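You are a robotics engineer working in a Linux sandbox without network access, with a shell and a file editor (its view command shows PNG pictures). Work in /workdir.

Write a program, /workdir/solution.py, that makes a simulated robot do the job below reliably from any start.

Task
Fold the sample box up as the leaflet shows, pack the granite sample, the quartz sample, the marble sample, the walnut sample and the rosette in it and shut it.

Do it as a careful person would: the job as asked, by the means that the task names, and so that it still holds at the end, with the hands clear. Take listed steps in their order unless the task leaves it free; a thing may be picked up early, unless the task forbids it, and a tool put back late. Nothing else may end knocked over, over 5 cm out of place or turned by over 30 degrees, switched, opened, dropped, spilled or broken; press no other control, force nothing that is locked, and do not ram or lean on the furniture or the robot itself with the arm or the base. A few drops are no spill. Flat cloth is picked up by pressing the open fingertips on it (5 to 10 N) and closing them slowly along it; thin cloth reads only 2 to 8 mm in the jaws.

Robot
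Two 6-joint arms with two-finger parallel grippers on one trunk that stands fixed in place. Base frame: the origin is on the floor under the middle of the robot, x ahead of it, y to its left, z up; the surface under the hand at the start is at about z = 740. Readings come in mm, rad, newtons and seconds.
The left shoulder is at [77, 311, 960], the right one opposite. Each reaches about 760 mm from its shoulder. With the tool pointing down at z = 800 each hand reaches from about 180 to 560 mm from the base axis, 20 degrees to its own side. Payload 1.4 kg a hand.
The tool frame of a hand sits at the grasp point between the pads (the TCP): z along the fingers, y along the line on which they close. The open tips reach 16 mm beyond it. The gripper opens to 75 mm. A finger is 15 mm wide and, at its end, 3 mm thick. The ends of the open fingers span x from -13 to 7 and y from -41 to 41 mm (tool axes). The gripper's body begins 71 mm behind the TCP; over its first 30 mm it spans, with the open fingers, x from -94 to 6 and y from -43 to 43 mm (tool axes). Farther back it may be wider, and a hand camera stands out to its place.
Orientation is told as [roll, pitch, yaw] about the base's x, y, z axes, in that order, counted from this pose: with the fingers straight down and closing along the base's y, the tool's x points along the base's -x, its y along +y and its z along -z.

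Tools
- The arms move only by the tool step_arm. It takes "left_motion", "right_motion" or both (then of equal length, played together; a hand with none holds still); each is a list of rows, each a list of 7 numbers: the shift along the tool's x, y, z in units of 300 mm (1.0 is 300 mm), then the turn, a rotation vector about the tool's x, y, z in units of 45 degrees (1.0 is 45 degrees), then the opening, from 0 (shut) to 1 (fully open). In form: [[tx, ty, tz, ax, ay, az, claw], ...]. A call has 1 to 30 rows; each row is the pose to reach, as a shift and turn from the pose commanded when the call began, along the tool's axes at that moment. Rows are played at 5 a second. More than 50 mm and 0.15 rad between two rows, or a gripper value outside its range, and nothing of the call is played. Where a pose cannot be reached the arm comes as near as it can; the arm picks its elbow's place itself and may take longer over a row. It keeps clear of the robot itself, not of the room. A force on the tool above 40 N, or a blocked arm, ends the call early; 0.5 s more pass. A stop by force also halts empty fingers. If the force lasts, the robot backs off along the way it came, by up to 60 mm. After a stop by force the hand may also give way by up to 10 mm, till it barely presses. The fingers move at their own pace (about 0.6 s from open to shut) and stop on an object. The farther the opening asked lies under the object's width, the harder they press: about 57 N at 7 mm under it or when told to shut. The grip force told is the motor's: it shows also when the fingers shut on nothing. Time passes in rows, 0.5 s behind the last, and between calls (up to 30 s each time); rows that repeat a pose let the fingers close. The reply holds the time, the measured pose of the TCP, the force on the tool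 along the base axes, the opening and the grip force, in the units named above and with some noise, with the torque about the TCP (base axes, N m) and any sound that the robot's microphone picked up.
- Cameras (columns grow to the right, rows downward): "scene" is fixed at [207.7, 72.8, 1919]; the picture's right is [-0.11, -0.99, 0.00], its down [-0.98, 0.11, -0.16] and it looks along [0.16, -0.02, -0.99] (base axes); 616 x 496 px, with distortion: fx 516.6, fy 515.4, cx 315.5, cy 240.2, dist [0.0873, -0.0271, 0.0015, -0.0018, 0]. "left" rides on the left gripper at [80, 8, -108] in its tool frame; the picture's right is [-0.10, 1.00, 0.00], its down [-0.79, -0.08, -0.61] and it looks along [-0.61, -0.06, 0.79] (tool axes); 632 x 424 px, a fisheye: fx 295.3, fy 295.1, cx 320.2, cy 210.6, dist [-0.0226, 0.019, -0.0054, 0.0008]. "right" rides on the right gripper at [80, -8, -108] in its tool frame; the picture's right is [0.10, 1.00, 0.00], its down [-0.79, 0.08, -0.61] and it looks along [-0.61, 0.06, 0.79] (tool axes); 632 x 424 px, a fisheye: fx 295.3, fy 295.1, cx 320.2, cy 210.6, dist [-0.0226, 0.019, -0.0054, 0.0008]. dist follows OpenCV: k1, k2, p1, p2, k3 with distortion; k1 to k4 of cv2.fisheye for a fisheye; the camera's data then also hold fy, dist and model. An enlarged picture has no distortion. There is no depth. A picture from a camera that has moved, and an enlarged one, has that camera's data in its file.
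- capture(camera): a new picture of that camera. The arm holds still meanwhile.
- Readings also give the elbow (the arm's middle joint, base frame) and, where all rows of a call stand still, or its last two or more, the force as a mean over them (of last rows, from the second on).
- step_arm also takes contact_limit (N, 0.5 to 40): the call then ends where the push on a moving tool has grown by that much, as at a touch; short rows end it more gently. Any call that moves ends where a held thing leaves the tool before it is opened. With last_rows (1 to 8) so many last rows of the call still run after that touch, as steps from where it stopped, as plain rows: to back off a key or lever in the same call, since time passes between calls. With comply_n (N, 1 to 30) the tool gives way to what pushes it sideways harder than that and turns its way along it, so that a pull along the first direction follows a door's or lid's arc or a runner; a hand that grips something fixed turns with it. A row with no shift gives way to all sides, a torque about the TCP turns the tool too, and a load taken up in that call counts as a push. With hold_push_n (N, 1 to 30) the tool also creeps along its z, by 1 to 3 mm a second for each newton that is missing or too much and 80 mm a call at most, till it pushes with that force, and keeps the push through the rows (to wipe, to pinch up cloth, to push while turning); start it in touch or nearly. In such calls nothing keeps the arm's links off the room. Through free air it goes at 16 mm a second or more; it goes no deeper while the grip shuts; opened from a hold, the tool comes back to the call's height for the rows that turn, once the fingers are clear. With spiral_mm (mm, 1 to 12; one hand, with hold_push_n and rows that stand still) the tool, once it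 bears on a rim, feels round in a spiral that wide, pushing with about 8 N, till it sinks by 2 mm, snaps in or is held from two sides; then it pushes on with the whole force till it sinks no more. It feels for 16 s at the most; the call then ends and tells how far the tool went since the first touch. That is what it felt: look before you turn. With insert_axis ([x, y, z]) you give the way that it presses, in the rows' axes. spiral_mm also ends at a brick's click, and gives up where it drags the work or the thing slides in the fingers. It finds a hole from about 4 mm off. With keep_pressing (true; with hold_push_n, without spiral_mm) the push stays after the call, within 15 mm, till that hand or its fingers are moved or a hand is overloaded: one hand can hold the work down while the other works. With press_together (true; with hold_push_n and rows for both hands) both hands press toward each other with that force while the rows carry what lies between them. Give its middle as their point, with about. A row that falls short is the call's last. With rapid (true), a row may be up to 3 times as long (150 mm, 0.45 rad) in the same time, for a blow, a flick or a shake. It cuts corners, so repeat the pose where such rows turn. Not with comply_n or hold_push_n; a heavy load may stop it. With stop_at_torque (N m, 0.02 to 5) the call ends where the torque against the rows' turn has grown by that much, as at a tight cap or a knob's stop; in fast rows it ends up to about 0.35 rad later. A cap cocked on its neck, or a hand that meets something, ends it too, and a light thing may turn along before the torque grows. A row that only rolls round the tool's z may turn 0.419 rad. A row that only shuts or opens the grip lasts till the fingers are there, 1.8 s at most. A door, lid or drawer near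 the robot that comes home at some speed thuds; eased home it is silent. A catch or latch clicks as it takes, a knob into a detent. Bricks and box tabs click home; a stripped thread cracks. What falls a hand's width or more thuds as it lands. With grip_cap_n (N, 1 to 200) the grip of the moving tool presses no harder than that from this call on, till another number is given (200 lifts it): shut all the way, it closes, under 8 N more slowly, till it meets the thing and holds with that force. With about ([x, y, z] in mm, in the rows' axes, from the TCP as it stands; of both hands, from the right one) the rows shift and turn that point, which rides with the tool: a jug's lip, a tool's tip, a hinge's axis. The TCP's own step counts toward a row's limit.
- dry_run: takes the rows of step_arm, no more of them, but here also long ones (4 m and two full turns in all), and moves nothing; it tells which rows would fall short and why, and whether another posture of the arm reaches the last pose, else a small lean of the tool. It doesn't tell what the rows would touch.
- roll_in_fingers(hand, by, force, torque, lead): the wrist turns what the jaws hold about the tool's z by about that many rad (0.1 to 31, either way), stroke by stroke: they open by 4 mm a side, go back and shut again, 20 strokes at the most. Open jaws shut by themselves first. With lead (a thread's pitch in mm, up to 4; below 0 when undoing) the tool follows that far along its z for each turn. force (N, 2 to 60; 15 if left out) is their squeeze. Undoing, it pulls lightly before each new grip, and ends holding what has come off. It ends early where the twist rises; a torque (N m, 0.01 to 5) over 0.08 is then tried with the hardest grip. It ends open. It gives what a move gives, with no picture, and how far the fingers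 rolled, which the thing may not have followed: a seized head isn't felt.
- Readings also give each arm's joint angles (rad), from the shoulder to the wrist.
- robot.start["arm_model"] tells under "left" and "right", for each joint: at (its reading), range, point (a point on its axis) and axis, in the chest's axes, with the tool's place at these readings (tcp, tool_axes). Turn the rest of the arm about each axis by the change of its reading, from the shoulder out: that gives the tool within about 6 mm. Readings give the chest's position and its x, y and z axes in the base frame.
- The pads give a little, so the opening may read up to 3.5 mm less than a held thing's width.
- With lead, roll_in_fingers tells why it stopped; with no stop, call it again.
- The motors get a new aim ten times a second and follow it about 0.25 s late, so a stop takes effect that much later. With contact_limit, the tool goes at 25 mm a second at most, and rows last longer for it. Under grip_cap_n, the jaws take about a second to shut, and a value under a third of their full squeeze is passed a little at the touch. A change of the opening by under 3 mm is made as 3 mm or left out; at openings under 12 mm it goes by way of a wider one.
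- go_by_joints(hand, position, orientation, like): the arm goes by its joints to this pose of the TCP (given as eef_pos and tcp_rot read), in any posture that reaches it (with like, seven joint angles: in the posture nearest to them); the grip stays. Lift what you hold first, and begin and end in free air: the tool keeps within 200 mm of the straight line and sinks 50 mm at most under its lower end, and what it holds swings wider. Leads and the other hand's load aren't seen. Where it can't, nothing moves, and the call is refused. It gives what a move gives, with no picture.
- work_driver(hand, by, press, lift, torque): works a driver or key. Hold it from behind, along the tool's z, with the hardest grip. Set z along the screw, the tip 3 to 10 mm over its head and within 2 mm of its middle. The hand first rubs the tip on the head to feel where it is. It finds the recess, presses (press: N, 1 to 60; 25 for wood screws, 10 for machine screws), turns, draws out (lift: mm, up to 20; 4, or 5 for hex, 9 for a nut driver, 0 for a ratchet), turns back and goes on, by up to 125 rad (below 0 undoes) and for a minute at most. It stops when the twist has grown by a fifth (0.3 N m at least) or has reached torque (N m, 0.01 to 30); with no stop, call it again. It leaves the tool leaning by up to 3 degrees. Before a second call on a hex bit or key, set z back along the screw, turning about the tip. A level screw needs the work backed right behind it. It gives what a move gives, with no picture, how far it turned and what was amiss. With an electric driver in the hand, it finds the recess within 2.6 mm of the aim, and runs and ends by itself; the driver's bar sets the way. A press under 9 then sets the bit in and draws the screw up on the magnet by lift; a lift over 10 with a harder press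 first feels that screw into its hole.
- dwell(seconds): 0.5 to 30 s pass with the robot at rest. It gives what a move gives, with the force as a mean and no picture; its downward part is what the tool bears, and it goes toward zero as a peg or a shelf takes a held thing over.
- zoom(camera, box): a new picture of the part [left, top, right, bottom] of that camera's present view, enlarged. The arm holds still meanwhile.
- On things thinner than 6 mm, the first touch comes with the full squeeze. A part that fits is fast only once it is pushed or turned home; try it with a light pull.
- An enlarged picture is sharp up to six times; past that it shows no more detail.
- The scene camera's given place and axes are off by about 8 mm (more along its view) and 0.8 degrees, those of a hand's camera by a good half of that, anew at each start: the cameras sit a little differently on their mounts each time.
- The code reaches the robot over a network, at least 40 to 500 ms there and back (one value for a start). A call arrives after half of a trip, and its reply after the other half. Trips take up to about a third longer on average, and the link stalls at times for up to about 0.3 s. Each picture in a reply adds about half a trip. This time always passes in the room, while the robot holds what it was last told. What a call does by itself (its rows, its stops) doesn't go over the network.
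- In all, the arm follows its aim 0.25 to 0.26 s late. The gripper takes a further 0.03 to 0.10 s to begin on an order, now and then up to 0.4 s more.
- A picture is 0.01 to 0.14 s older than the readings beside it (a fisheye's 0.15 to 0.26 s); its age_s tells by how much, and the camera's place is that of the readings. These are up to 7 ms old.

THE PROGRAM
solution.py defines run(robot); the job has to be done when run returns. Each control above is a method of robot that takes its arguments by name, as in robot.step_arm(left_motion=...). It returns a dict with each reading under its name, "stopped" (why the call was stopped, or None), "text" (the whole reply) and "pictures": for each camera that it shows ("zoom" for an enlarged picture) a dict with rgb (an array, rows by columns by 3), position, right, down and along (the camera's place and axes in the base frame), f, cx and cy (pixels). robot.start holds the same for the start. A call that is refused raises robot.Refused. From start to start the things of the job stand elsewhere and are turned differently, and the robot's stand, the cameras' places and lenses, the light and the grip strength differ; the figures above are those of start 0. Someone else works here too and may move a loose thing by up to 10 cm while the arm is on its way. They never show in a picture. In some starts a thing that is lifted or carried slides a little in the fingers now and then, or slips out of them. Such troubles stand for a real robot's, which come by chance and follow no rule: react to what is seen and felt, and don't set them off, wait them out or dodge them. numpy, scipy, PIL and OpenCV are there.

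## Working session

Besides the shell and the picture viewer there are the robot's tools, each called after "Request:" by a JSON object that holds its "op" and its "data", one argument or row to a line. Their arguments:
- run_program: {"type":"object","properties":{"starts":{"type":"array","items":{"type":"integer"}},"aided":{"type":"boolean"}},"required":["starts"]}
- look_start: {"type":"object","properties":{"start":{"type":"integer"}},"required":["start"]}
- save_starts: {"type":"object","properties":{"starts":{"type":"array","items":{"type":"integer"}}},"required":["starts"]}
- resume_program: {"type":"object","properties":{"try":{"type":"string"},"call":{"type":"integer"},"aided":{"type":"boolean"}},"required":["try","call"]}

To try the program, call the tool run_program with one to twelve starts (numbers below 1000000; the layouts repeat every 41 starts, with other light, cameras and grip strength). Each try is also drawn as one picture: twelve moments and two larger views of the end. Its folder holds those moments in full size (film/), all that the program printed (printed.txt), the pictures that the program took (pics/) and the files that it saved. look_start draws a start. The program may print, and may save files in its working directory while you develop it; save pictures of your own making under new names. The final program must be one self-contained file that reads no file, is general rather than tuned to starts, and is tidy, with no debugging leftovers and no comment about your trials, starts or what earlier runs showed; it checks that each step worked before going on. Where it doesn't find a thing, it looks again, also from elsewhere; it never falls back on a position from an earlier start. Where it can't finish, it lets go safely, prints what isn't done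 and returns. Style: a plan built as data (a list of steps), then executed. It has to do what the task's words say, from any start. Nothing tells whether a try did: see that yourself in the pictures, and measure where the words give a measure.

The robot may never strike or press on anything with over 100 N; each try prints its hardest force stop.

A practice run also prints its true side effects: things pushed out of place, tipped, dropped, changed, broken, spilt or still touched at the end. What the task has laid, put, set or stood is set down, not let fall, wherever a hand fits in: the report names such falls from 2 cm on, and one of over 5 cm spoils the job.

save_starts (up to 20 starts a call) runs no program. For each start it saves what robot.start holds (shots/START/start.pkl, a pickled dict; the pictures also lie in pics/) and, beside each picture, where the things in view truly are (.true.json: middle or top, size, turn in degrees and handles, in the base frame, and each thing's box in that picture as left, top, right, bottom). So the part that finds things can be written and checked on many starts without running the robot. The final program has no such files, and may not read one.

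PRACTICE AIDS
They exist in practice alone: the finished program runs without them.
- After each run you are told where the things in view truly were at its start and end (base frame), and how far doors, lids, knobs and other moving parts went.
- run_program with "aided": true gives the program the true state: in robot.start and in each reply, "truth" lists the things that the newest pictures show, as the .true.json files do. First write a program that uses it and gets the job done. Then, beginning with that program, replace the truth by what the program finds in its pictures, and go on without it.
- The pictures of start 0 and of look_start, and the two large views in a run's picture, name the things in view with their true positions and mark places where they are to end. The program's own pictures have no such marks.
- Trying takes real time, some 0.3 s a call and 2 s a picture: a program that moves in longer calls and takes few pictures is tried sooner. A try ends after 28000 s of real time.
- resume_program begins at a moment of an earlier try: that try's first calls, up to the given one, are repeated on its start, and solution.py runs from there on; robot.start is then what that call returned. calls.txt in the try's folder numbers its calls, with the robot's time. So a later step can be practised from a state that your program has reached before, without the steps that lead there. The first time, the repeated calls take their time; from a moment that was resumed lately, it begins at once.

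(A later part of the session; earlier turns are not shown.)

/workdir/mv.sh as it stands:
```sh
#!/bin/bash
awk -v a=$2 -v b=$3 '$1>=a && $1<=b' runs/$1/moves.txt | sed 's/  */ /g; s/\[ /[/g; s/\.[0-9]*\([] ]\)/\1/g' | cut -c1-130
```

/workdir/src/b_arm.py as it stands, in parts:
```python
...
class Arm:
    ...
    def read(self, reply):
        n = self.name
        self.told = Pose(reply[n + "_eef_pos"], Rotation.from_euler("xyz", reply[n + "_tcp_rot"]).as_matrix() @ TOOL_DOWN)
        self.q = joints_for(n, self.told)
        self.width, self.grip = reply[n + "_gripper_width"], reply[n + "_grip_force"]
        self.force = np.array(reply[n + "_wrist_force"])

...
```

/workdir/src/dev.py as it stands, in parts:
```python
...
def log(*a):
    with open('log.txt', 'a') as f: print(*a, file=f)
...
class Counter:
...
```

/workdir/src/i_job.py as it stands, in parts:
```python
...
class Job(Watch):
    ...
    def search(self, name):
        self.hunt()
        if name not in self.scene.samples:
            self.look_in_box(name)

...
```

View /workdir/runs/116_start149/film.png

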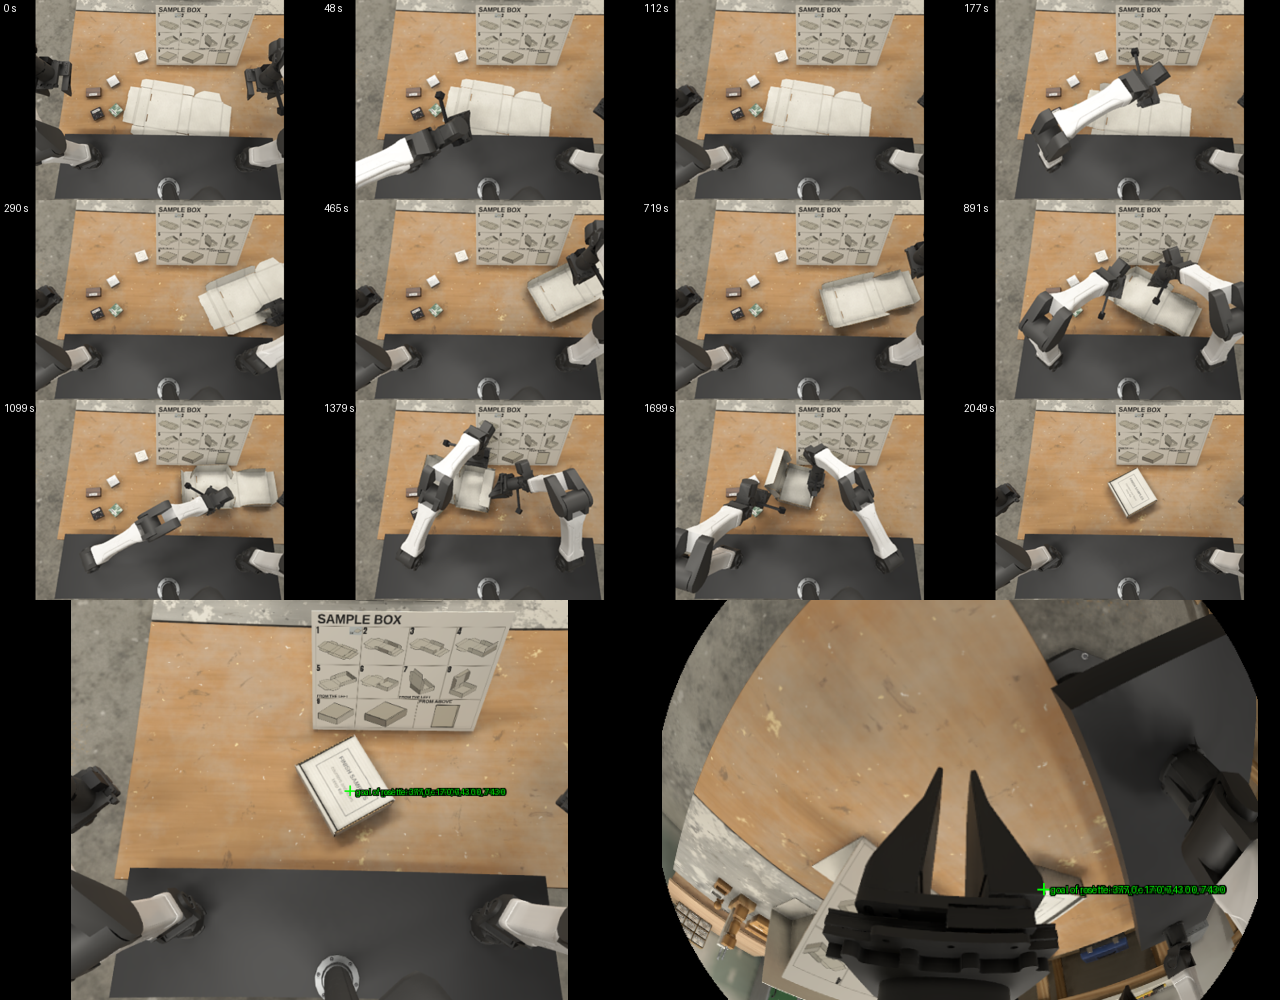

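```bash
cd /workdir; sed -n 1,215p src/e_strokes.py
```

```text
# ----------------------------------------------------------------- strokes
# A stroke gives the waypoints of one hand in the frame of the box.

def upright(camera, lean=0.0, toward=0.0):
    """Tool axes with the fingers down and the camera toward azimuth `camera`; the top then leans toward `toward`."""
    return rz(toward) @ ry(lean) @ rz(camera - toward) @ np.diag([1.0, -1.0, -1.0])


def across(lean, side, tilt):
    """Tool axes for fingers that close across a crease. The top leans outward by `lean` and toward the camera,
    which is on `side`, by `tilt`."""
    return ry(lean) @ rx(-tilt * side) @ upright(90 * side)


def tool(at, R, point=TIP):
    """The pose that has `point` of the tool at `at`."""
    return Pose(at - R @ point, R)


def rim(width, angle, strip=0.0):
    """The lower edge of a panel's free rim in its crease's frame; a strip behind the crease turns half as far."""
    return vec(0, 0, CARD / 2) + ry(-angle) @ vec(width, 0, -CARD / 2) + (ry(-angle / 2) - np.eye(3)) @ vec(strip, 0, 0)


class Stroke:
    hands = HANDS
    touches = ()      # the panels that it is meant to touch
    moves = {}        # the angles to which it takes panels
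    beside = [slice(None)]    # the keys that it is at during each stroke of the other hand
    cost = 0.0        # how much less it is liked than the plainest of its kind
    slack = 0.0       # how far it is to keep from the other panels
    weight = 1.0      # how much carrying a good place for it is worth

    def keys(self):
        """The waypoints by which its room is judged; the first is where it begins."""
        raise NotImplementedError

    def firmness(self, hand, poses, pushes, slips):
        """How firm the arm is for it at these poses and wrenches, counted as room, after so many slips."""
        return np.full(poses.p.shape[:-1], np.inf)


class Flip(Stroke):
    """Starts a panel off the table: one fingertip pins the card behind the crease, the other grips the rim and
    the hand rolls over."""

    ROLL, PIN, SQUEEZE = 34.0, 24.0, 17

    def __init__(self, name, angles, along, side, tilt):
        self.frame, self.side, self.tilt = PANELS[name].frame(along), side, tilt
        self.pin = vec(-2.5 if name == "inner wall" else -4, 0, CARD)
        self.span = rim(PANELS[name].width, max(angles[name], 0))[0] + 1
        self.touches, self.cost = (name,), abs(tilt) / 2 + abs(along) / 30

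    @classmethod
    def kinds(cls, name, angles):
        return [cls(name, angles, a, s, t) for a in PANELS[name].grips for s in (1, -1) for t in (-15, 0, 15)]

    def firmness(self, hand, poses, pushes, slips):
        """The grip holds less well far from the shoulder and where the hand rolls toward it."""
        reach = (poses.p - SHOULDER[hand])[..., :2]
        inward = self.side * (unit(reach) * unit(poses.R[..., :2, 1])).sum(-1)
        return np.minimum(495 - norm(reach), np.interp(slips, (0, 3), (17, 4)) + 60 * np.maximum(0.6 - inward, 0))

    def pin_back(self, by):
        """With the pin farther from the crease, the squeeze helps to lift the panel."""
        self.pin[0] -= by
        self.span += by

    def at(self, roll, wider=0.0, shift=(0, 0, 0), pin=0.0, lift=0.0, **how):
        gap = self.span + wider
        inner, outer = vec(6 * np.sign(self.tilt), -self.side * (gap / 2 + 3), 16), vec(0, self.side * gap / 2, 16)
        pose = tool(self.pin + shift, across(3 - roll, self.side, self.tilt), inner)
        lift = lift * (ry(-roll) @ UP)
        return To(pose, gap if wider else None, [(-pin * UP - lift, inner), (lift, outer)], **how).placed(self.frame)

    def land(self):
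        return [self.at(0, 7, (-2, 0, 8)), self.at(0, 7, (-2, 0, -1), speed=50), self.at(0, 7, (-2, 0, -1), self.PIN - 3, -7, speed=100)]

    def gripped(self, width):
        """Takes in where the fingers found the rim; tells whether they did."""
        off = self.span - 1 - width
        self.pin[0] += np.clip(off, -6, 6)
        self.span -= np.clip(off, -6, 6)
        return abs(off) < 9

    def roll(self, start, end):
        return [self.at(a, pin=self.PIN, lift=6 * min(a / 24, 1)) for a in np.linspace(start, end, 3)[1:]]

    def leave(self, roll=ROLL):
        return [self.at(roll, 12, pin=8, rows=2), self.at(roll, 12, (0, 0, 2)), self.at(roll, 12, (0, 0, 50))]

    def keys(self):
        return [self.at(0, 7, (-2, 0, 65)), self.land()[-1], self.at(self.ROLL, 1, pin=self.PIN, lift=6), self.leave()[-1]]


class Bend(Stroke):
    """Forks the rim of a raised panel, pinches it and bends it well over, so that it springs back about upright."""

    def __init__(self, name, angles, along, side, tilt, lean, top):
        panel, self.top = PANELS[name], top
        self.frame, self.width, self.side, self.tilt = panel.frame(along), panel.width, side, tilt
        self.rest, self.strip = max(angles[name], 13), 6.9 * (name == "inner wall")
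        self.lean = min(lean, 90 - self.rest)
        self.depth = min((rim(self.width, self.rest)[2] - 3 * sin(self.lean) - 0.5) / cos(self.lean) - 6 * abs(sin(tilt)), 24)
        self.touches = (name, *(n for n in PANELS if PANELS[n].parent == name))
        self.cost = abs(tilt) / 3 + abs(along) / 30 + abs(lean - 15) / 2 + (124 - top) * 0.6

    @classmethod
    def kinds(cls, name, angles, tops):
        return [cls(name, angles, *how) for how in product(PANELS[name].grips, (1, -1), (-15, 0, 15), (15, 8), tops)]

    def gap(self, angle):
        slant = max(90 - self.lean - angle, 0)
        return (self.depth * sin(slant) + CARD) / cos(slant)

    def at(self, angle, wider=0.0, shift=(0, 0, 0), press=0.0, **how):
        gap = min(self.gap(angle) + max(wider, 0), OPEN)
        place = rim(self.width, angle, self.strip * (angle > self.rest)) + shift
        pose = tool(place, across(min(self.lean, 90 - angle), self.side, self.tilt), vec(0, self.side * gap / 2, 16 - self.depth))
        return To(pose, gap + min(wider, 0), [(-press * UP, TIP)], **how).placed(self.frame)

    def fork(self):
        return [self.at(self.rest, 12, (8, 0, 30)), self.at(self.rest, 12, (5, 0, 0), speed=80), self.at(self.rest, rows=2)]

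    def bend(self):
        return ([self.at(a, -2) for a in np.linspace(self.rest, 90 - self.lean, 9)[1:]] + [self.at(90 - self.lean, -3)]
                + [self.at(a, -3, press=4) for a in np.linspace(90 - self.lean, self.top, 8)[1:]] + [To(rows=2)])

    def leave(self):
        return [self.at(a, -3) for a in (self.top - 18, 85, 75)] + [self.at(75, 24, (8, 0, 0), rows=2), self.at(75, 24, (10, 0, 50))]

    def keys(self):
        return [self.at(self.rest, 12, (8, 0, 60)), self.fork()[1], self.at(90, -3), self.at(self.top, -3, press=4), self.leave()[-1]]


class Flatten(Stroke):
    """One fingertip pins the lid; the other finger closes on a standing wing or flap and lays it down, so that it
    springs back past upright."""

    LEAN, PIN, WIDE, NARROW = 22.0, 55.0, 72.0, 22.0

    def __init__(self, name, along, side, tilt):
        self.frame, self.side, self.tilt = PANELS[name].frame(along), side, tilt
        self.touches, self.cost = (name,), abs(tilt) / 3 + abs(along) / 30

    @classmethod
    def kinds(cls, name):
        return [cls(name, a, s, t) for a in PANELS[name].grips for s in (1, -1) for t in (-15, 0, 15)]

    def at(self, gap, out=0.0, up=0.0, pin=0.0, lay=0.0, **how):
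        inner, outer = vec(6 * np.sign(self.tilt), -self.side * (gap / 2 + 3), 16), vec(0, self.side * gap / 2, 16)
        pose = tool(vec(out - self.PIN, 0, CARD + up), across(-self.LEAN, self.side, self.tilt), inner)
        return To(pose, gap, [(-pin * UP, inner), (-lay * UP, outer)], **how).placed(self.frame)

    def fork(self):
        return [self.at(OPEN, 22, 10), self.at(OPEN, 0, 6, speed=80), self.at(self.WIDE, 0, -1, 12, speed=100)]

    def bend(self):
        return [self.at(gap, 0, -1, 12, lay, rows=3) for gap, lay in ((60, 3), (48, 8), (36, 12), (self.NARROW, 16))] + [To(rows=2)]

    def leave(self):
        return [self.at(45, 0, -1, 8, 3, rows=3), self.at(self.WIDE, 0, -1, 4, rows=4), self.at(OPEN, 4, 6), self.at(OPEN, 8, 55)]

    def keys(self):
        return [self.at(OPEN, 22, 60), self.fork()[0], self.fork()[-1], self.bend()[-2]]


class Hold(Stroke):
    """The shut fingertips pressed on the floor of the box."""

    def __init__(self, place, camera, lean, toward, press):
        self.place, self.R, self.press = vec(*place, CARD), upright(camera, lean, toward), press
        self.corner = vec(6, 3, 16) * np.r_[-np.sign(np.round(self.R[2, :2], 2)), 1]
        self.cost = abs(lean - 20) / 4 + abs(place[0]) / 6

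    @classmethod
    def kinds(cls, rows, press=18.0):
        return [cls((x, y), c + t, lean, t, press) for x in (-40, 0, 40) for y in rows for t in range(0, 360, 45)
                for lean, c in ((10, 0), (25, 0), (25, 45), (25, -45), (25, 90), (25, -90), (40, 75), (40, -75))]

    def at(self, height, press=0.0, **how):
        return To(tool(self.place + height * UP, self.R, self.corner), 0, [(-press * UP, self.corner)], **how)

    def land(self):
        return [self.at(8), self.at(-1, speed=50), self.at(-1, self.press, speed=100)]

    def leave(self):
        return [self.at(-1), self.at(85)]

    def keys(self):
        return [self.at(85), self.at(0, self.press)]


class Twist(Stroke):
    """Pinches an ear from above and turns it round its crease."""

    WALL = 80.0

    def __init__(self, name, angles, side, tilt):
        wall = PANELS[name].parent
        self.frame, self.side, self.tilt = PANELS[wall].frame(), side, tilt
        self.end = np.sign(PANELS[name].out[1] * PANELS[wall].out[0])
        self.rest, self.start, self.top = angles[wall], angles[name], 127.0 if "back" in name else 110.0
        self.touches, self.moves, self.cost = (name, wall), {name: self.top, wall: self.WALL}, abs(tilt) / 3

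    @classmethod
    def kinds(cls, name, angles):
        return [cls(name, angles, s, t) for s in (1, -1) for t in (-15, 0, 15)]

    def at(self, angle, gap=0.0, out=0.0, wall=WALL, **how):
        radius = 32 if self.side != self.end else 42
        ear = turn_about((0, 0, CARD / 2), ry(90 - wall)) @ turn_about((0, self.end * 78, 0), rz(self.end * angle))
```

```bash
cd /workdir; head -3 runs/116_start152/log.txt | cut -c1-330; grep -A1 "begin . Bend" runs/116_start152/log.txt | grep -v "^--" | paste - - | sed 's/inspect x. //; s/top=124,//' | cut -c1-200; ./mv.sh 116_start152 402 411;  ./mv.sh 116_start152 464 482
```

```text
    <40 step_arm ['r'] 9 rows: None | right hand out of reach, approached as far as the arm can: row 6 (row >
    <42 step_arm ['r'] 4 rows: None | right hand out of reach, approached as far as the arm can: row 3 (row >
  #67 hunt gra [250.  20.  39.] qua [522. 108.  40.] mar [428.  54.   9.] wal [503. 219. -58.] ros [281. 110.  22.]
  begin r Bend(widt=51,side=-1,tilt=0,rest=20,stri=0,lean=15,dept=17)	  #95 box [ 285. -211.  158.] err 0,0/0.3 LS=20(20)
  begin r Bend(widt=51,side=-1,tilt=0,rest=25,stri=0,lean=15,dept=21)	  #114 box [ 288. -211.  159.] err 1,-1/-0.0 LS=72(72)
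  begin r Bend(widt=51,side=-1,tilt=0,rest=20,stri=0,lean=15,dept=17)	  #150 box [ 425. -312. -158.] err 1,2/0.1 RS=15(16)
  begin r Bend(widt=51,side=-1,tilt=0,rest=23,stri=0,lean=15,dept=19)	  #172 box [ 441. -309. -160.] err 0,1/-0.3 RS=17(18)
  begin r Bend(widt=51,side=-1,tilt=0,rest=24,stri=0,lean=15,dept=21)	  #191 box [ 457. -311. -163.] err -0,1/-0.2 RS=18(19)
  begin r Bend(widt=51,side=1,tilt=-15,rest=26,stri=0,lean=15,dept=21)	  #210 box [ 460. -309. -163.] err 1,4/-0.5 RS=70(70)
  begin r Bend(widt=49,side=1,tilt=0,rest=17,stri=7,lean=15,dept=14)	  #249 box [ 460. -302. -163.] err 1,3/-0.7 IW=67
  begin r Bend(widt=43,side=-1,tilt=0,rest=21,stri=0,lean=8,dept=15)	  #285 box [ 369. -200. -178.] err -1,-0/0.1 LW=22
  begin r Bend(widt=43,side=-1,tilt=0,rest=22,stri=0,lean=8,dept=16)	  #298 box [ 364. -198. -179.] err 0,-2/-0.0 LW=21
  begin r Bend(widt=43,side=-1,tilt=0,rest=21,stri=0,lean=8,dept=15)	  #312 box [ 361. -196.  180.] err 1,-3/-0.4 LW=20
  begin r Bend(widt=43,side=1,tilt=0,rest=26,stri=0,lean=8,dept=18)	  #336 box [ 357. -198.  178.] err 0,0/0.3 LW=29
  begin r Bend(widt=43,side=1,tilt=0,rest=29,stri=0,lean=8,dept=20)	  #346 box [ 355. -196.  177.] err -1,0/-0.4 LW=27
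  begin r Bend(widt=43,side=1,tilt=0,rest=27,stri=0,lean=8,dept=19)	  #355 box [ 349. -194.  175.] err 1,1/0.1 LW=27
  begin r Bend(widt=43,side=-1,tilt=0,rest=27,stri=0,lean=15,dept=19)	  #364 box [ 350. -197.  175.] err -1,0/-0.5 LW=73
  begin r Bend(widt=43,side=-1,tilt=0,rest=20,stri=0,lean=15,dept=14)	  #411 box [ 324. -186. -154.] err -0,1/0.3 RW=15(16)
  begin r Bend(widt=43,side=-1,tilt=0,rest=23,stri=0,lean=15,dept=16)	  #430 box [ 324. -178. -151.] err -1,-0/0.1 RW=18(18)
  begin r Bend(widt=43,side=-1,tilt=0,rest=25,stri=0,lean=15,dept=18)	  #453 box [ 322. -172. -148.] err 2,-1/0.1 RW=21
  begin r Bend(widt=43,side=-1,tilt=0,rest=27,stri=0,lean=15,dept=19)	  #473 box [ 325. -165. -145.] err 1,1/-0.5 RW=22
  begin r Bend(widt=43,side=-1,tilt=0,rest=22,stri=0,lean=15,dept=16)	  #482 box [ 327. -156. -142.] err 0,1/-0.6 RW=22
406 r tip [61 229 16] goal [76 225 25] F [2 -1 0] w 0.0/0 g 40 
408 r tip [93 224 86] goal [98 225 82] F [-0 0 -2 ] w 27.4/27 g 0 
468 r tip [65 209 13 ] goal [78 205 21] F [0 -0 1] w 0.0/0 g 41 
470 r tip [93 205 82 ] goal [97 205 77] F [-1 1 -2] w 26.6/27 g 0 
477 r tip [63 209 15] goal [77 205 24] F [1 -1 0] w 0.0/0 g 41 
479 r tip [94 206 85] goal [97 205 81 ] F [-2 3 -1] w 27.0/27 g 0 
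```

```bash
cd /workdir; sed -n 1,175p src/b_arm.py; grep -h "survey box" runs/116_start*/log.txt | sed 's/.*fix/fix/; s/leaflet.*\[array/[/' | cut -c1-200
```

```text
# ------------------------------------------------------------------ motion

FRICTION_LAG = vec(0.17, 0.36, 0.23, 0.17, 0.23, 0.17)    # degrees that a joint trails its aim
GIVE = np.degrees(1 / vec(80, 80, 80, 10, 10, 10))        # degrees per N m that a joint yields
SAG = vec(0, 0.035, 0.04, 0.35, 0.1, 0)                   # the same for what the readings don't show
LONGEST_LAG, LAG_PER_NEWTON = 42.0, 4.0                   # mm; an arm that trails its aim by more counts as blocked,
WIDEST_LAG = 8.4                                          # and so does one whose big joints trail by more degrees
OPEN = 75.0
TIP = vec(0, 0, 16)
NO_PUSH = np.zeros(6)


def yielding(hand, q, push):
    """How far the joints give under a wrench, and the share of it that the arm exerts without counting as blocked."""
    give = GIVE * joint_torques(hand, q, push)
    excess = norm(tool_at(hand, q + give).p - tool_at(hand, q).p) - LAG_PER_NEWTON * norm(push[..., :3])
    return give, 1 / np.maximum(np.maximum(excess / LONGEST_LAG, np.abs(give[..., :3]).max(-1) / WIDEST_LAG), 1)


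def camera_pose(picture):
    R = np.c_[picture["right"], picture["down"], picture["along"]]
    return Pose(picture["position"], Rotation.from_matrix(R).as_matrix())


class Arm:
    """One arm. Poses are true ones: the readings corrected by the calibration."""

    def __init__(self, name, start):
        self.name = name
        self.offset = np.zeros(6)
        self.read(start)
        self.mount_told = self.told.inv() @ camera_pose(start["pictures"][name])
        self.mount = self.mount_told
        self.gap, self.in_doubt = OPEN, False
        self.aim_at_reading()

    def read(self, reply):
        n = self.name
        self.told = Pose(reply[n + "_eef_pos"], Rotation.from_euler("xyz", reply[n + "_tcp_rot"]).as_matrix() @ TOOL_DOWN)
        self.q = joints_for(n, self.told)
        self.width, self.grip = reply[n + "_gripper_width"], reply[n + "_grip_force"]
        self.force = np.array(reply[n + "_wrist_force"])

    def aim_at_reading(self):
        self.aim, self.q_goal, self.lead, self.push = self.told, self.q, np.zeros(6), NO_PUSH

    def recover_aim(self):
        """At rest in free air: where the arm is well off its goal after a stop, so is the commanded pose."""
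        off = tool_at(self.name, self.q_goal).inv() @ self.told
        if norm(off.p) > 3.5 or norm(log_rot(off.R)) > 0.025:
            self.aim = self.aim @ off
        self.in_doubt = False

    def bend(self, q):
        return self.offset + SAG * weight_torques(self.name, q)

    def pose_at(self, q):
        return tool_at(self.name, q + self.bend(q))

    @property
    def pose(self):
        return self.pose_at(self.q)

    @property
    def goal(self):
        return self.pose_at(self.q_goal)

    def solve(self, goal):
        """The joint readings at which the tool truly has this pose."""
        q = joints_for(self.name, goal)
        return q - self.bend(q)

    def next_aim(self, goal, push):
        """The pose to command so that the tool gets to `goal` and exerts the wrench `push`."""
        q = self.solve(goal)
        self.lead = np.clip(self.lead + 3 * (q - self.q_goal), -FRICTION_LAG, FRICTION_LAG)
        self.q_goal, self.push = q, push
        give, share = yielding(self.name, q, push)
        return tool_at(self.name, np.clip(q + self.lead + share * give, LOWEST + 0.2, HIGHEST - 0.2))


class To:
    """A waypoint: pose, opening (mm) and loads; what is left out stays as it was.

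    A load is a force (N) that the tool is to exert and the point of the tool where it does so."""

    def __init__(self, pose=None, gap=None, loads=None, speed=150.0, rows=1):
        self.pose, self.gap, self.loads, self.speed, self.rows = pose, gap, loads, speed, rows

    def placed(self, frame):
        return To(self.pose and frame @ self.pose, self.gap,
                  self.loads and [(frame.R @ force, point) for force, point in self.loads], self.speed, self.rows)

    def wrench(self, pose):
        return sum((np.r_[force, np.cross(pose.R @ point, force)] for force, point in self.loads), NO_PUSH)


class Body:
    """Both arms and the cameras."""

    def __init__(self, robot):
        self.robot = robot
        self.arms = {h: Arm(h, robot.start) for h in HANDS}
        self.heard = ""

    def take(self, reply):
        self.heard += str(reply.get("heard") or "")
        for arm in self.arms.values():
            arm.read(reply)
        return reply

    def wait(self, seconds):
        self.take(self.robot.dwell(seconds=seconds))

    @staticmethod
    def rows_of(arm, way):
        pose, gap, push, rows = arm.goal, arm.gap, arm.push, []
        for to in way:
            end = to.pose or pose
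            end_gap = gap if to.gap is None else float(np.clip(to.gap, 0, OPEN))
            end_push = push if to.loads is None else to.wrench(end)
            travel, turn = norm(end.p - pose.p), norm(log_rot(end.R @ pose.R.T))
            loading = norm(end_push[:3]) - norm(push[:3])
            n = int(np.ceil(max(to.rows, travel / (to.speed / 5), turn / (to.speed / 1500), loading / 3, -loading / 8) - 1e-6))
            for t in np.arange(1, n + 1) / n:
                rows.append((pose.towards(end, t), gap + t * (end_gap - gap), push + t * (end_push - push)))
            pose, gap, push = end, end_gap, end_push
        return rows

    def move(self, ways, frame=None, **options):
        """Plays waypoints, {hand: [waypoint, ...]}, given in `frame`; returns why it was stopped, or None."""
        rows = {h: self.rows_of(self.arms[h], [to.placed(frame) if frame else to for to in way]) for h, way in ways.items()}
        longest = vec(47, 0.14) * (3 if options.get("rapid") else 1)
        aims = [{h: (self.arms[h].aim, self.arms[h].gap) for h in rows}]
        for i in range(max(len(r) for r in rows.values())):
            last, new = aims[-1], {}
            for h, r in rows.items():
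                pose, gap, push = r[min(i, len(r) - 1)]
                new[h] = (self.arms[h].next_aim(pose, push), gap)
            steps = [last[h][0].inv() @ new[h][0] for h in rows]
            n = int(max((vec(norm(d.p), norm(log_rot(d.R))) / longest).max() for d in steps)) + 1
            aims += [{h: (last[h][0].towards(new[h][0], k / n), new[h][1]) for h in rows} for k in range(1, n + 1)]
        for first in range(1, len(aims), 30):
            motion = {}
            for h in rows:
                arm = self.arms[h]
                origin, motion[h + "_motion"] = arm.aim.inv(), []
                for arm.aim, arm.gap in (row[h] for row in aims[first:first + 30]):
                    d = origin @ arm.aim
                    motion[h + "_motion"].append([*(d.p / 300), *(log_rot(d.R) / (np.pi / 4)), arm.gap / OPEN])
            reply = self.take(self.robot.step_arm(**motion, **options))
            for h in rows:
                self.arms[h].in_doubt |= any("out of reach" in key for key in reply)
            if reply["stopped"]:
                for arm in self.arms.values():
                    arm.in_doubt = True
                    arm.aim_at_reading()
                return reply["stopped"]
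        return None

    def swing(self, hand, stops, gap=None):
        """Waypoints that take the arm by its joints through the joint angles `stops`."""
        arm, way = self.arms[hand], []
        q = arm.q_goal
        for end in np.clip(stops, LOWEST + 1, HIGHEST - 1):
            poses = tool_at(hand, q + np.outer(np.linspace(0, 1, 9), end - q))
            turn = sum(norm(log_rot(b @ a.T)) for a, b in zip(poses.R, poses.R[1:]))
            n = int(np.ceil(max(norm(np.diff(poses.p, axis=0)).sum() / 70, turn / 0.26)))
            way += [To(arm.pose_at(q + (end - q) * k / n), gap, [], speed=1000) for k in range(1, n + 1)]
            q = end
        return way
fix [ 2.2 -7.   0. ] [([-0.8,  0.3, -0.8, -1.7,  0.4,  0.7]), array([-1.1, -0.3, -0.2,  0.5,  0.6, -2.3])]
fix [ 3.  -1.2  0. ] [([ 1.1,  0.2,  0.2, -0.4,  1.4, -3.7]), array([-0.2, -0.4,  0.2, -0.8,  0.9,  1. ])]
fix [-12.1  -6.3   0. ] [([-0.5,  0.4, -0.4,  1.8,  0.2, -0.5]), array([-0.5,  0.1, -0.5,  3.7,  1.1,  0. ])]
fix [ 2.5 -3.8  0. ] [([-0.3,  0.1, -1. , -0.5, -1. , -1.5]), array([-0.4, -0.3, -0.5, -0. ,  0.2, -1.8])]
fix [10.8 -5.3  0. ] [([-1. ,  0.9, -1.1, -3.2, -0.4,  3.2]), array([ 0.1,  0.1, -0.9, -1.1,  2.4, -2.2])]
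fix [-1.7 -3.2  0. ] [([ 1.6,  0. , -0.2,  0.7,  4.5,  0. ]), array([-0.6, -0.6,  0.3,  0. , -0.4, -1.1])]
fix [ 3.3 -3.9  0. ] [([-0.5,  0.6, -1.3, -0.8, -1. ,  3.3]), array([ 0.1,  0.2, -1. ,  0.2,  0.9, -3.7])]
fix [-2.1  9.2  0. ] [([ 1.6, -0.2,  0.3,  2. ,  1.3,  2.5]), array([ 0. , -0.4, -0.2, -0.2, -2. ,  1.4])]
fix [ 4.8 -2.3  0. ] [([-0.5, -0. , -0.3, -2.3, -0.1,  1.6]), array([-0.8, -0.3, -0.2, -1.2, -0.7,  0.5])]
fix [-7.5 -2.7  0. ] [([0. , 0.2, 0.3, 0.8, 0.8, 0.4]), array([ 0.4, -0.2, -0.3,  2.6,  3. , -1.3])]
fix [7.9 8.7 0. ] [([2.9, 0. , 0.6, 2.2, 1.8, 2.7]), array([ 1.8, -0.4, -0.5, -2.2,  0.1,  0.5])]
fix [-15.   -3.6   0. ] [([-0.5,  0.6, -1. ,  3.7, -0.7,  0.3]), array([ 0.1, -0.2,  0.2,  3.4,  1.4, -2.1])]
```

```bash
cd /workdir; ./mv.sh 116_start152 392 402;  ./mv.sh 116_start152 411 421; echo; grep -n "step 11" -A14 runs/116_start125/log.txt | cut -c1-140 | tail -14; sed -n 60,119p src/d_view.py
```

```text
395 r tip [112 226 -0] goal [114 225 0] F [-2 1 21] w 49.8/50 g 0 
396 r tip [113 226 -0] goal [114 225 0] F [0 -0 21] w 44.1/0 g 15 
397 r tip [111 226 6] goal [111 225 9] F [3 -2 22] w 41.8/0 g 10 
398 r tip [108 226 11] goal [108 225 16] F [2 -1 21 ] w 38.8/0 g 15 
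399 r tip [112 228 71] goal [113 225 69] F [-1 0 -1] w 56.6/57 g 0 
414 r tip [112 224 0 ] goal [114 225 0] F [-2 0 21] w 49.8/50 g 0 
415 r tip [114 224 -0] goal [114 225 0] F [1 -0 20] w 42.2/0 g 14 
416 r tip [113 224 6] goal [111 225 8] F [1 -0 20] w 39.1/0 g 9 
417 r tip [108 224 11] goal [109 225 15] F [2 -2 21] w 38.4/0 g 14 
418 r tip [110 226 71] goal [114 225 68] F [4 -2 -0] w 55.1/55 g 0 

73-  #228 glance r ok moved 0,-1/0.0 err 1,1/0.0
74-  begin r Flip(side=1,tilt=0,span=43)
75-  #236 inspect x1 box [ 399. -163. -180.] err 0,-1/0.3 LW=20
76-[236 t=-1 cpu=64] step 12 crease the left lid wing
77-  #238 glance r ok moved 1,3/-0.5 err 2,2/-0.1
78-  begin r Bend(top=124,widt=43,side=-1,tilt=0,rest=20,stri=0,lean=8,dept=14)
79-  #245 inspect x1 box [ 396. -167.  180.] err -0,-2/-0.1 LW=64
80-[245 t=-1 cpu=66] step 12 crease the left lid wing (try 2)
81-  #247 glance r ok moved 2,2/0.1 err 2,0/-0.1
82-  begin r Bend(top=124,widt=43,side=-1,tilt=0,rest=64,stri=0,lean=8,dept=24)
83-  #254 inspect x1 box [ 391. -169. -179.] err 2,-1/-0.3 LW=73
84-[254 t=-1 cpu=67] step 13 crease the left lid wing well
85-  #256 glance r ok moved -2,0/-0.2 err 1,-0/-0.5
86-  begin r Flatten(side=1,tilt=0)
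    distance = steps[1:-1][i] + 0.5 * np.clip(0.5 * (a - c) / (a - 2 * b + c - 1e-6), -1, 1)
    return distance, (b > 5.6 / blur) & (a > 0) & (c > 0) & ~bad[:, len(steps) // 2]


def fit_blank(view, blank, reaches=(30, 20, 12, 8, 5, 3, 3)):
    """The camera's pose relative to the flat blank, its information matrix and the count of agreeing edge points."""
    flat, normals = edge_points([OUTLINE] + SLOTS)
    slit = (np.abs(np.abs(flat[:, 0]) - 98.5) < 2.5) & (np.abs(flat[:, 1]) < 139) & (np.abs(normals[:, 0]) > 0.9)
    narrow = slit | ((np.abs(flat[:, 1] + 75) < 4) & (np.abs(flat[:, 0]) < 73))
    points = np.c_[flat, np.full(len(flat), CARD)]
    normals = np.c_[normals, np.zeros(len(flat))]
    blue, blocked = view.rgb[..., 2].astype(np.float32), dark_mask(view)
    camera = blank.inv() @ view.pose
    for reach in reaches:
        uv = view.project(points, camera)
        along = unit(view.project(points + np.cross(UP, normals), camera) - uv + 1e-9)
        n = np.c_[along[:, 1], -along[:, 0]]
        n *= np.sign(((view.project(points + normals, camera) - uv) * n).sum(1))[:, None]
        distance, found = find_edges(blue, blocked, uv, n, reach)
        found &= ~narrow | (reach <= 4)
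        J = np.stack([((view.project(points, nudge(camera, e)) - uv) * n).sum(1) / e.sum()
                      for e in np.diag([0.1] * 3 + [1e-3] * 3)], 1)
        J[~found] = 0
        x = np.zeros(6)
        for k in range(8):
            weight = found / (1 + ((distance - J @ x) / max(0.4, reach / 4 / (1 + k / 3))) ** 2) ** 2
            H = (J.T * weight) @ J + np.diag([1e-3] * 3 + [1e2] * 3)
            x = np.linalg.solve(H, (J.T * weight) @ distance)
        camera = nudge(camera, x)
    return camera, H, int((weight > 0.5).sum())


# ------------------------------------------------------------- calibration

def calibrate(arms, shots, blank):
    """Fits joint offsets, camera mounts and the blank's pose to shots (hand, q, camera in the blank, information)."""
    fixed = []
    for hand, q, seen, H in shots:
        spread = 0.3 ** 2 * np.linalg.inv(H) + np.diag([0.5 ** 2] * 3 + [np.radians(0.12) ** 2] * 3)
        fixed.append((q + SAG * weight_torques(hand, q), np.linalg.cholesky(np.linalg.inv(spread)).T))
    prior = np.r_[np.tile(np.r_[[0.8, 0.6, 0.6, 1.5, 1.5, 1.5], [4.0] * 3, np.radians([0.5] * 3)], 2), 50, 50, 0.3, 0.3]

    def unpack(x):
        x = x * prior
        mounts = {h: nudge(arms[h].mount_told, x[12 * i + 6:12 * i + 12]) for i, h in enumerate(HANDS)}
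        return {h: x[12 * i:12 * i + 6] for i, h in enumerate(HANDS)}, mounts, nudge(blank, [*x[24:27], 0, 0, x[27]])

    def misses(x):
        offsets, mounts, place = unpack(x)
        out = []
        for (hand, _, seen, _), (q, weight) in zip(shots, fixed):
            d = (place @ seen).inv() @ tool_at(hand, q + offsets[hand]) @ mounts[hand]
            out.append(weight @ np.r_[d.p, log_rot(d.R)])
        return np.r_[np.concatenate(out), x]

    best = least_squares(misses, np.zeros(28), loss="soft_l1", f_scale=2.0, max_nfev=12)
    offsets, mounts, place = unpack(best.x)
    for h in HANDS:
        arms[h].offset, arms[h].mount = offsets[h], mounts[h]
    return place, np.linalg.norm(best.fun[:-28].reshape(-1, 6), axis=1)
```

```bash
cd /workdir/tmp; cat > bs.py <<'E'
import re,glob,numpy as np,collections
tot=collections.Counter()
for d in sorted(glob.glob('/workdir/runs/109_start*')+glob.glob('/workdir/runs/114_start*')+glob.glob('/workdir/runs/116_start*')):
    L=open(d+'/log.txt').read().split('\n'); M={}
    for l in open(d+'/moves.txt'):
        m=re.match(r'(\d+) (.) tip \[(.*?)\] goal \[(.*?)\] F \[(.*?)\] w (.*?)/(\d+) g (\S+)',l)
        M.setdefault(int(m[1]),(m[2],np.array(m[3].split(),float),np.array(m[4].split(),float),np.array(m[5].split(),float),float(m[6]),float(m[7]),float(m[8])))
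    last=0; res={'l':'','r':''}; zs={'l':[],'r':[]}; ws={'l':[],'r':[]}; gs=[]; rolled={'l':[],'r':[]}
    for i,l in enumerate(L):
        m=re.match(r'  #(\d+) ',l)
        if m: last=int(m[1])
        m=re.match(r'  begin (.) (Bend|Flip)\((.*?)\)',l)
        if not m: continue
        c={k:float(v) for k,v in (kv.split('=') for kv in m[3].split(','))}
        e=next((x for x in L[i:] if ' inspect ' in x or 'LOST' in x),'')
        nxt=sorted(k for k in M if k>last)
        if m[2]=='Flip':
            k=nxt[0]; zs[m[1]].append(M[k][1][2]-M[k][2][2]); ws[m[1]].append(M[nxt[1]][4]-c['span']+1)
        else:
            a=re.search(r'err \S+ (\w+)=(\d+)',e)
            if c['rest']<40 and a:
                ok=int(a[2])>45; res[m[1]]+='+' if ok else '-'; tot[(int(c['rest'])//3*3,c['lean'],ok)]+=1
                gs.append(M[nxt[0]][6])
    print(d[14:],*['%s z%+.1f w%+.1f %s'%(h,np.median(zs[h]),np.median(ws[h]),res[h]) for h in 'lr' if zs[h]],'g %.0f'%np.median(gs) if gs else '')
for k in sorted({k[:2] for k in tot}): print(k,tot[k+(True,)],tot[k+(False,)])
E
python3 bs.py
```

```text
109_start46 l z-3.6 w+1.5 + r z-1.5 w+0.1 +++++ g 22
109_start51 r z-1.8 w+0.2 ++++++ g 35
109_start53 r z-0.5 w+1.2 ++++++ g 39
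109_start54 r z-1.2 w+1.3 ++++++ g 38
109_start55 r z-1.1 w+1.6 ++++++ g 37
109_start56 r z-1.8 w+1.2 ++++++ g 12
109_start57 l z-5.7 w-2.4 + r z-2.9 w+0.8 +++++ g 45
109_start58 r z-1.9 w+0.0 ++++++ g 31
109_start62 r z-2.6 w+1.0 ++++++ g 15
109_start63 r z-0.8 w+0.0 ++++++ g 37
109_start67 l z-5.7 w+2.3 + r z+0.0 w+1.9 +++++ g 20
109_start74 l z-4.4 w+2.2 +++ r z-4.9 w+0.0 +-++ g 38
114_start65 l z+1.5 w-4.3  r z-5.4 w+1.8 ++++++ g 20
114_start66 r z-2.2 w+0.3 ++++++ g 34
114_start68 r z-2.8 w+0.8 ++++++ g 22
114_start69 r z-1.4 w+1.3 ++++++ g 54
114_start70 r z-1.0 w+0.7 +++-+++ g 34
114_start71 r z-1.5 w+1.8 ++++++ g 24
114_start72 r z-1.2 w+2.9 ++ g 32
114_start73 r z-1.9 w+0.4 ++++++ g 41
114_start75 r z-3.2 w+0.0 ++++++ g 20
114_start76 r z-0.8 w-0.8 ++++++ g 34
114_start77 r z-1.0 w+1.1 +++-+++ g 24
114_start78 r z-3.0 w+1.4 ++++++ g 50
116_start122 r z-0.2 w+1.4 +++++-+ g 46
116_start123 r z-1.4 w-0.8 +-+++++ g 29
116_start124 r z-3.0 w+2.4 ++++++ g 44
116_start125 r z-0.6 w-0.3 ++++++ g 15
116_start126 r z-1.6 w+1.5 ++++++ g 56
116_start133 r z-1.4 w-0.1 ++++++ g 48
116_start137 r z-1.1 w-0.2 ++++++ g 54
116_start141 r z-0.4 w+0.8 ++++++ g 44
116_start142 r z-2.5 w+0.6 ++++++ g 42
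116_start149 l z-5.5 w+1.0 + r z-0.1 w+0.8 +++++ g 32
116_start152 r z-0.4 w-0.4 -+---++------+----- g 41
116_start154 r z-0.9 w+1.1 ++++++ g 34
(15, 8.0) 3 2
(15, 15.0) 32 1
(18, 8.0) 29 1
(18, 15.0) 106 3
(21, 8.0) 12 3
(21, 15.0) 20 4
(24, 8.0) 1 1
(24, 15.0) 5 2
(27, 8.0) 0 2
(27, 15.0) 1 1
(33, 15.0) 1 0
```

```bash
cd /workdir; grep -A400 "step 26" runs/116_start133/log.txt | grep -v "^    #" | cut -c1-170 | head -75
```

```text
[540 t=-1 cpu=319] step 26 pack the marble sample
  #542 spot mar [-2.3  3.6] err [-5.   4.8] [716.0, 65.0, 750.0]
  #545 spot mar None None [713.0, 66.0, 750.0]
  #559 hunt mar [713.  63. -33.] wal [403. 192. -39.] ros [618. 211.  21.]
  slide marble sample () True
[559 t=-1 cpu=328] step 26 pack the marble sample (try 2)
  #561 spot mar [-5.  -0.6] err [-5.5  1.5] [713.0, 66.0, 750.0]
  #564 spot mar None None [713.0, 66.0, 750.0]
  #578 hunt mar [710.  64. -34.] wal [402. 192. -39.] ros [616. 210.  20.]
  slide marble sample () True
[578 t=-1 cpu=336] step 26 pack the marble sample (try 3)
  #580 spot mar [-2.8 -0.8] err [-6.   1.9] [713.0, 66.0, 750.0]
  #583 spot mar None None [710.0, 67.0, 750.0]
  #597 hunt wal [402. 192. -40.] mar [708.  65. -32.] ros [617. 210.  19.]
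  slide marble sample () True
[597 t=-1 cpu=345] step 26 pack the marble sample (try 4)
  #599 spot mar [-3.9 -1.6] err [-6.   1.4] [710.0, 67.0, 750.0]
  #602 spot mar None None [708.0, 68.0, 750.0]
  #616 hunt wal [402. 192. -40.] mar [705.  64. -32.] ros [617. 211.  19.]
  slide marble sample () True
[616 t=-1 cpu=353] step 26 pack the marble sample (try 5)
  #618 spot mar [-1.9  0.9] err [-4.7  1.6] [708.0, 68.0, 750.0]
  #621 spot mar [34.4 24.5] err [-113.    72.4] [708.0, 68.0, 750.0]
  slide marble sample () True
[621 t=-1 cpu=354] step 26 pack the marble sample (try 6)
  #623 spot mar None None [708.0, 68.0, 750.0]
[623 t=-1 cpu=355] step 26 pack the marble sample (try 7)
  #637 hunt ros [617. 210.  18.] wal [402. 192. -40.] mar [705.  65. -29.]
[637 t=-1 cpu=362] step 26 pack the marble sample (try 8)
  #639 spot mar [-0.1  3.6] err [-3.7  5.7] [708.0, 68.0, 750.0]
  #642 spot mar [ 0.8 -2.5] err [-3.8  2.2] [582.0, 149.0, 750.0]
  slide marble sample () True
[642 t=-1 cpu=363] step 26 pack the marble sample (try 9)
  #644 spot mar [-1.   0.2] err [-4.8  2.5] [582.0, 149.0, 750.0]
  #647 spot mar [ 3.1 -2.6] err [-4.9  0.3] [492.0, 207.0, 750.0]
  slide marble sample () True
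[647 t=-1 cpu=365] step 26 pack the marble sample (try 10)
  #649 spot mar [1.  0.8] err [-4.   1.1] [492.0, 207.0, 750.0]
  #656 glance l ok moved 0,-2/-0.4 err 2,-0/-0.1
  held mar w 49.6 [0.6 0.1 1.2] [-0.  -0.6 -0. ]
  #661 spot mar [-2.4  0.1] err [-1.5 -2. ] [400.0, -49.0, 753.0]
[661 t=-1 cpu=365] step 27 pack the walnut sample
  #663 spot wal [-1.  -1.2] err [-4.8  0.3] [404.0, 193.0, 749.0]
  #670 glance l ok moved 2,-0/0.5 err 4,-1/0.5
  held wal w 44.2 [-3.2  0.2  0.5] [-0.   0.5 -0.1]
  #675 spot wal [0.1 1.1] err [-2.3 -2. ] [370.0, 19.0, 752.0]
[675 t=-1 cpu=366] step 28 pack the rosette
  carry r Pinch 89 [ 371.  -36. -123.] -> [ 401.  -36. -123.]
  #678 glance r ok moved -5,-1/0.1 err -1,-2/0.6
  #683 inspect x1 box [ 392.  -40. -121.] err 2,2/0.1
  #686 spot ros [-0.7  5. ] err [-8.   7.7] [623.0, 212.0, 750.0]
  #689 spot ros [3.5 0.9] err [-5.6  3.7] [483.0, 166.0, 750.0]
  slide rosette () True
[689 t=-1 cpu=379] step 28 pack the rosette (try 2)
  #691 spot ros [0.7 0.5] err [-4.9  4.1] [483.0, 166.0, 750.0]
  #699 glance l ok moved 0,-2/0.1 err 2,-0/0.2
  held ros w 55.2 [-0.1 -1.3  0.1] [ 0.7  0.  -0.1]
  #704 spot ros [ 9.8 -6. ] err [ 7.3 -6.5] [346.0, -57.0, 753.0]
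[704 t=-1 cpu=379] step 29 shut the lid
  #706 glance l ok moved -2,1/0.3 err 1,1/0.6
  #711 glance r ok moved 1,-2/-0.0 err 1,-1/0.5
  begin r Swing(end=1,lean=45,turn=0,came=-135,leve=92,star=145) Guide(alon=0)
  #769 inspect x2 box [ 407.  -30. -127.] err -0,-1/0.5 BW=43(42) LID=41(42) FLAP=58(57)
[769 t=-1 cpu=389] step 29 shut the lid (try 2)
  #771 glance l ok moved 3,2/0.0 err 2,1/0.6
  #777 glance r ok moved -2,-1/-0.3 err 0,-1/0.2
  begin r Swing(end=1,lean=45,turn=0,came=-90,leve=92,star=96) Guide(alon=0)
  #820 inspect x3 box [ 413.  -31. -130.] err 1,-0/0.0 BW=87 LID=95(95) FLAP=84(85)
[821 t=2009 cpu=407] END
```

```bash
cd /workdir; grep -A400 "step 23" runs/116_start126/log.txt | grep -v "^    #" | cut -c1-200 | head -110
```

```text
[587 t=-1 cpu=209] step 23 roll the inner wall in
  carry r Pinch 65 [389. -42. -23.] -> [ 359. -112.  -68.]
  #589 glance r ok moved 0,3/-0.1 err -3,1/0.2
  #594 inspect x1 box [ 360. -112.  -67.] err 1,-1/0.9
  carry r Pinch 64 [ 359. -112.  -68.] -> [ 389.  -77. -158.]
  #596 glance r ok moved -1,-1/-0.2 err 0,-2/0.6
  #602 inspect x1 box [ 383.  -79. -157.] err 0,-1/0.7
  carry l Pinch 63 [ 383.  -79. -157.] -> [ 413.  -44. -172.]
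  #605 glance l ok moved 2,1/0.1 err 2,0/0.8
  #610 inspect x1 box [ 419.  -29. -172.] err -1,-5/0.1
  carry l Pinch 64 [ 419.  -29. -172.] -> [ 389.  -64. -157.]
  #612 glance l ok moved 4,6/0.7 err 2,2/0.8
  #617 inspect x1 box [ 400.  -56. -157.] err -2,-1/-0.2
  #620 glance r ok moved 1,1/-0.1 err -1,-0/-0.2
  #625 glance l ok moved -1,-2/0.2 err -1,-2/-0.1
  begin l Roll(side=-1,alon=-42,tilt=0,rest=37) Hold(pres=27)
  #713 inspect x3 box [ 448.  -53. -163.] err -2,-3/0.1 FW=49(51) WT=45(32!) IW=57(68!) BW=38(39) RS=78(73!) RFE=72(74) RBE=70(74) LS=79 LFE=64 LBE=74
[713 t=-1 cpu=294] step 23 roll the inner wall in (try 2)
  carry r Pinch 78 [ 448.  -53. -163.] -> [ 388.  -18. -163.]
  #715 glance r ok moved 2,2/0.2 err -0,-1/0.3
  #720 inspect x1 box [ 390.  -21. -164.] err -0,-0/0.2 WT=43(32!) IW=58(68!)
  #722 glance r ok moved -1,-1/-0.1 err -1,-1/0.1
  #727 glance l FAILED moved 0,0/0.0 err -1,-1/0.1
    <728 step_arm ['l'] 9 rows: None | the right forearm leant on something, up to 7 N>
  #730 inspect x1 box [ 391.  -18. -164.] err -2,-3/0.3 IW=57(68!)
    <731 step_arm ['l'] 10 rows: None | the right forearm leant on something, up to 5 N>
  begin l Roll(side=1,alon=42,tilt=-12,rest=48) Hold(pres=27)
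  #808 inspect x3 box [ 392.  -13. -163.] err -2,-2/0.6 FW=53 WT=29 IW=69(68) BW=43(42) RS=72 RFE=73 RBE=74 LS=74(74) LFE=76(75) LBE=74(74)
[808 t=-1 cpu=339] step 23 roll the inner wall in (try 3)
  carry l Pinch 72 [ 392.  -13. -163.] -> [ 392.  -48. -163.]
  #810 glance l ok moved 4,5/-0.3 err 2,3/0.3
  #815 inspect x1 box [ 395.  -44. -163.] err 1,-1/0.3
  #818 glance r ok moved -2,-1/-0.4 err -2,-2/-0.1
  #824 glance l ok moved -2,-7/0.2 err -2,-9/0.1
  begin l Roll(side=1,alon=42,tilt=-12,rest=51) Hold(pres=27)
    <827 step_arm ['l'] 16 rows: stopped in row 13 (left hand): the held thing left the tool; | >
  #845 inspect x3 box [ 405.  -61. -161.] err -0,-0/-0.3 FW=51(52) WT=26(28) IW=58(57)
[845 t=-1 cpu=368] step 23 roll the inner wall in (try 4)
  #848 glance r ok moved -1,-0/-0.2 err -1,-1/-0.5
  #853 glance l ok moved -1,-2/0.1 err -2,-2/-0.4
  begin l Roll(side=1,alon=42,tilt=-12,rest=51) Hold(pres=27)
    <888 dwell [] 0 rows: None | heard: click, click>
  #899 inspect x2 box [ 417.  -60. -160.] err -1,-0/0.4 FW=90 WT=85(88) IW=94(92) BW=38(37) RS=89(89) RFE=90(90) RBE=84(85) LS=89 LFE=90 LBE=85
[899 t=-1 cpu=401] step 24 pack the granite sample
  carry r Pinch 89 [ 417.  -60. -160.] -> [ 357.  -25. -145.]
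  #902 glance r ok moved 0,-1/-0.2 err -0,-1/0.1
  #907 inspect x1 box [ 350.  -27. -144.] err 1,-1/-0.2
  #910 spot gra [-2.4  0.2] err [-2.1  0.3] [216.0, 153.0, 750.0]
  #913 spot gra [-12.9   2. ] err [-2.3  1.4] [277.0, 140.0, 750.0]
  slide granite sample () True
[913 t=-1 cpu=407] step 24 pack the granite sample (try 2)
  #915 spot gra [ 1.2 -2. ] err [-1.1 -0.6] [277.0, 140.0, 750.0]
  #923 glance l ok moved 3,-0/-0.3 err 3,-1/-0.5
  held gra w 49.6 [-2.  -0.1  1.5] [-0.1 -1.9  0.1]
  #929 spot gra [1.5 1.2] err [-0.6  0.3] [405.0, -15.0, 753.0]
[929 t=-1 cpu=408] step 25 pack the quartz sample
  #931 spot qua [-0.   4.4] err [0.3 3.1] [343.0, 202.0, 750.0]
  #938 glance l ok moved -0,2/-0.3 err 3,1/-0.8
  held qua w 49.6 [-0.9  0.   1.7] [ 0.  -2.2 -0. ]
  #943 spot qua [-1.6  0.3] err [-3.1 -1.9] [312.0, -84.0, 753.0]
[943 t=-1 cpu=409] step 26 pack the marble sample
  #945 spot mar [-7.5  2.9] err [-3.5  6.5] [447.0, 250.0, 750.0]
    <950 step_arm ['l'] 4 rows: stopped in row 4 (left hand): the held thing left the tool;  | >
[951 t=2600 cpu=409] step 26 pack the marble sample (try 2)
  #955 spot mar None None [438.0, 264.0, 750.0]
[955 t=-1 cpu=409] step 26 pack the marble sample (try 3)
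  #971 hunt wal [317. 286. -76.] mar [458. 261.   1.] ros [583. 306.  15.]
[971 t=-1 cpu=419] step 26 pack the marble sample (try 4)
  #973 spot mar [-4.4  1.1] err [-0.9  6. ] [438.0, 264.0, 750.0]
  #980 glance l ok moved -1,-2/0.0 err 2,-1/-0.8
  held mar w 49.6 [-1.9 -0.1  4.3] [-0. -1.  0.]
  #985 spot mar [-0.1  0.3] err [-2.2 -0.8] [359.0, -49.0, 753.0]
[985 t=-1 cpu=420] step 27 pack the walnut sample
  #987 spot wal [-5.1  1.1] err [-0.9  4.3] [296.0, 288.0, 749.0]
  #995 glance l ok moved -0,-0/0.1 err 2,-1/-0.6
  held wal w 44.2 [-1.5 -0.   1.9] [-0.  -0.6 -0. ]
  #1000 spot wal [0.8 1. ] err [-1.1  0.3] [353.0, 26.0, 752.0]
[1000 t=-1 cpu=420] step 28 pack the rosette
  #1002 spot ros [-13.6   0.8] err [-13.2   4.6] [565.0, 312.0, 750.0]
[1007 t=2716 cpu=421] step 28 pack the rosette (try 2)
  #1009 spot ros None None [552.0, 399.0, 750.0]
[1009 t=-1 cpu=421] step 28 pack the rosette (try 3)
  #1023 hunt ros [571. 387.   8.]
[1023 t=-1 cpu=424] step 28 pack the rosette (try 4)
  #1025 spot ros [-13.9   7.5] err [-13.6   5.5] [552.0, 399.0, 750.0]
    <1030 step_arm ['l'] 4 rows: stopped in row 4 (left hand): the held thing left the tool;  | >
[1031 t=2761 cpu=424] step 28 pack the rosette (try 5)
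  #1035 spot ros None None [541.0, 398.0, 750.0]
[1035 t=-1 cpu=424] step 28 pack the rosette (try 6)
  #1051 hunt ros [552. 387. -37.]
[1051 t=-1 cpu=427] step 28 pack the rosette (try 7)
  #1053 spot ros [-0.7 12.1] err [-8.5 10.7] [541.0, 398.0, 750.0]
  #1060 glance l ok moved 0,2/0.3 err 3,1/-0.3
  held ros w 55.0 [-0.1 -0.2  1.6] [ 3.9 -0.1 -0. ]
  #1064 spot ros [ 4.4 -3.6] err [-1.5 -0.1] [292.0, -29.0, 753.0]
[1064 t=-1 cpu=428] step 29 shut the lid
  #1066 glance l ok moved -4,-2/0.3 err -2,-1/-0.0
  #1070 glance r ok moved 1,2/0.2 err -0,2/0.2
  begin r Swing(end=1,lean=45,turn=-15,came=-90,leve=72,star=145) Guide(alon=0)
    <1087 step_arm ['r'] 14 rows: None | right hand out of reach, approached as far as the arm can: row 8 (row >
  #1104 inspect x3 box [ 347.  -35. -144.] err 0,-0/-0.2 BW=89 LID=92(92) FLAP=92(88) RBE=79(90!)
[1105 t=2916 cpu=446] END
```

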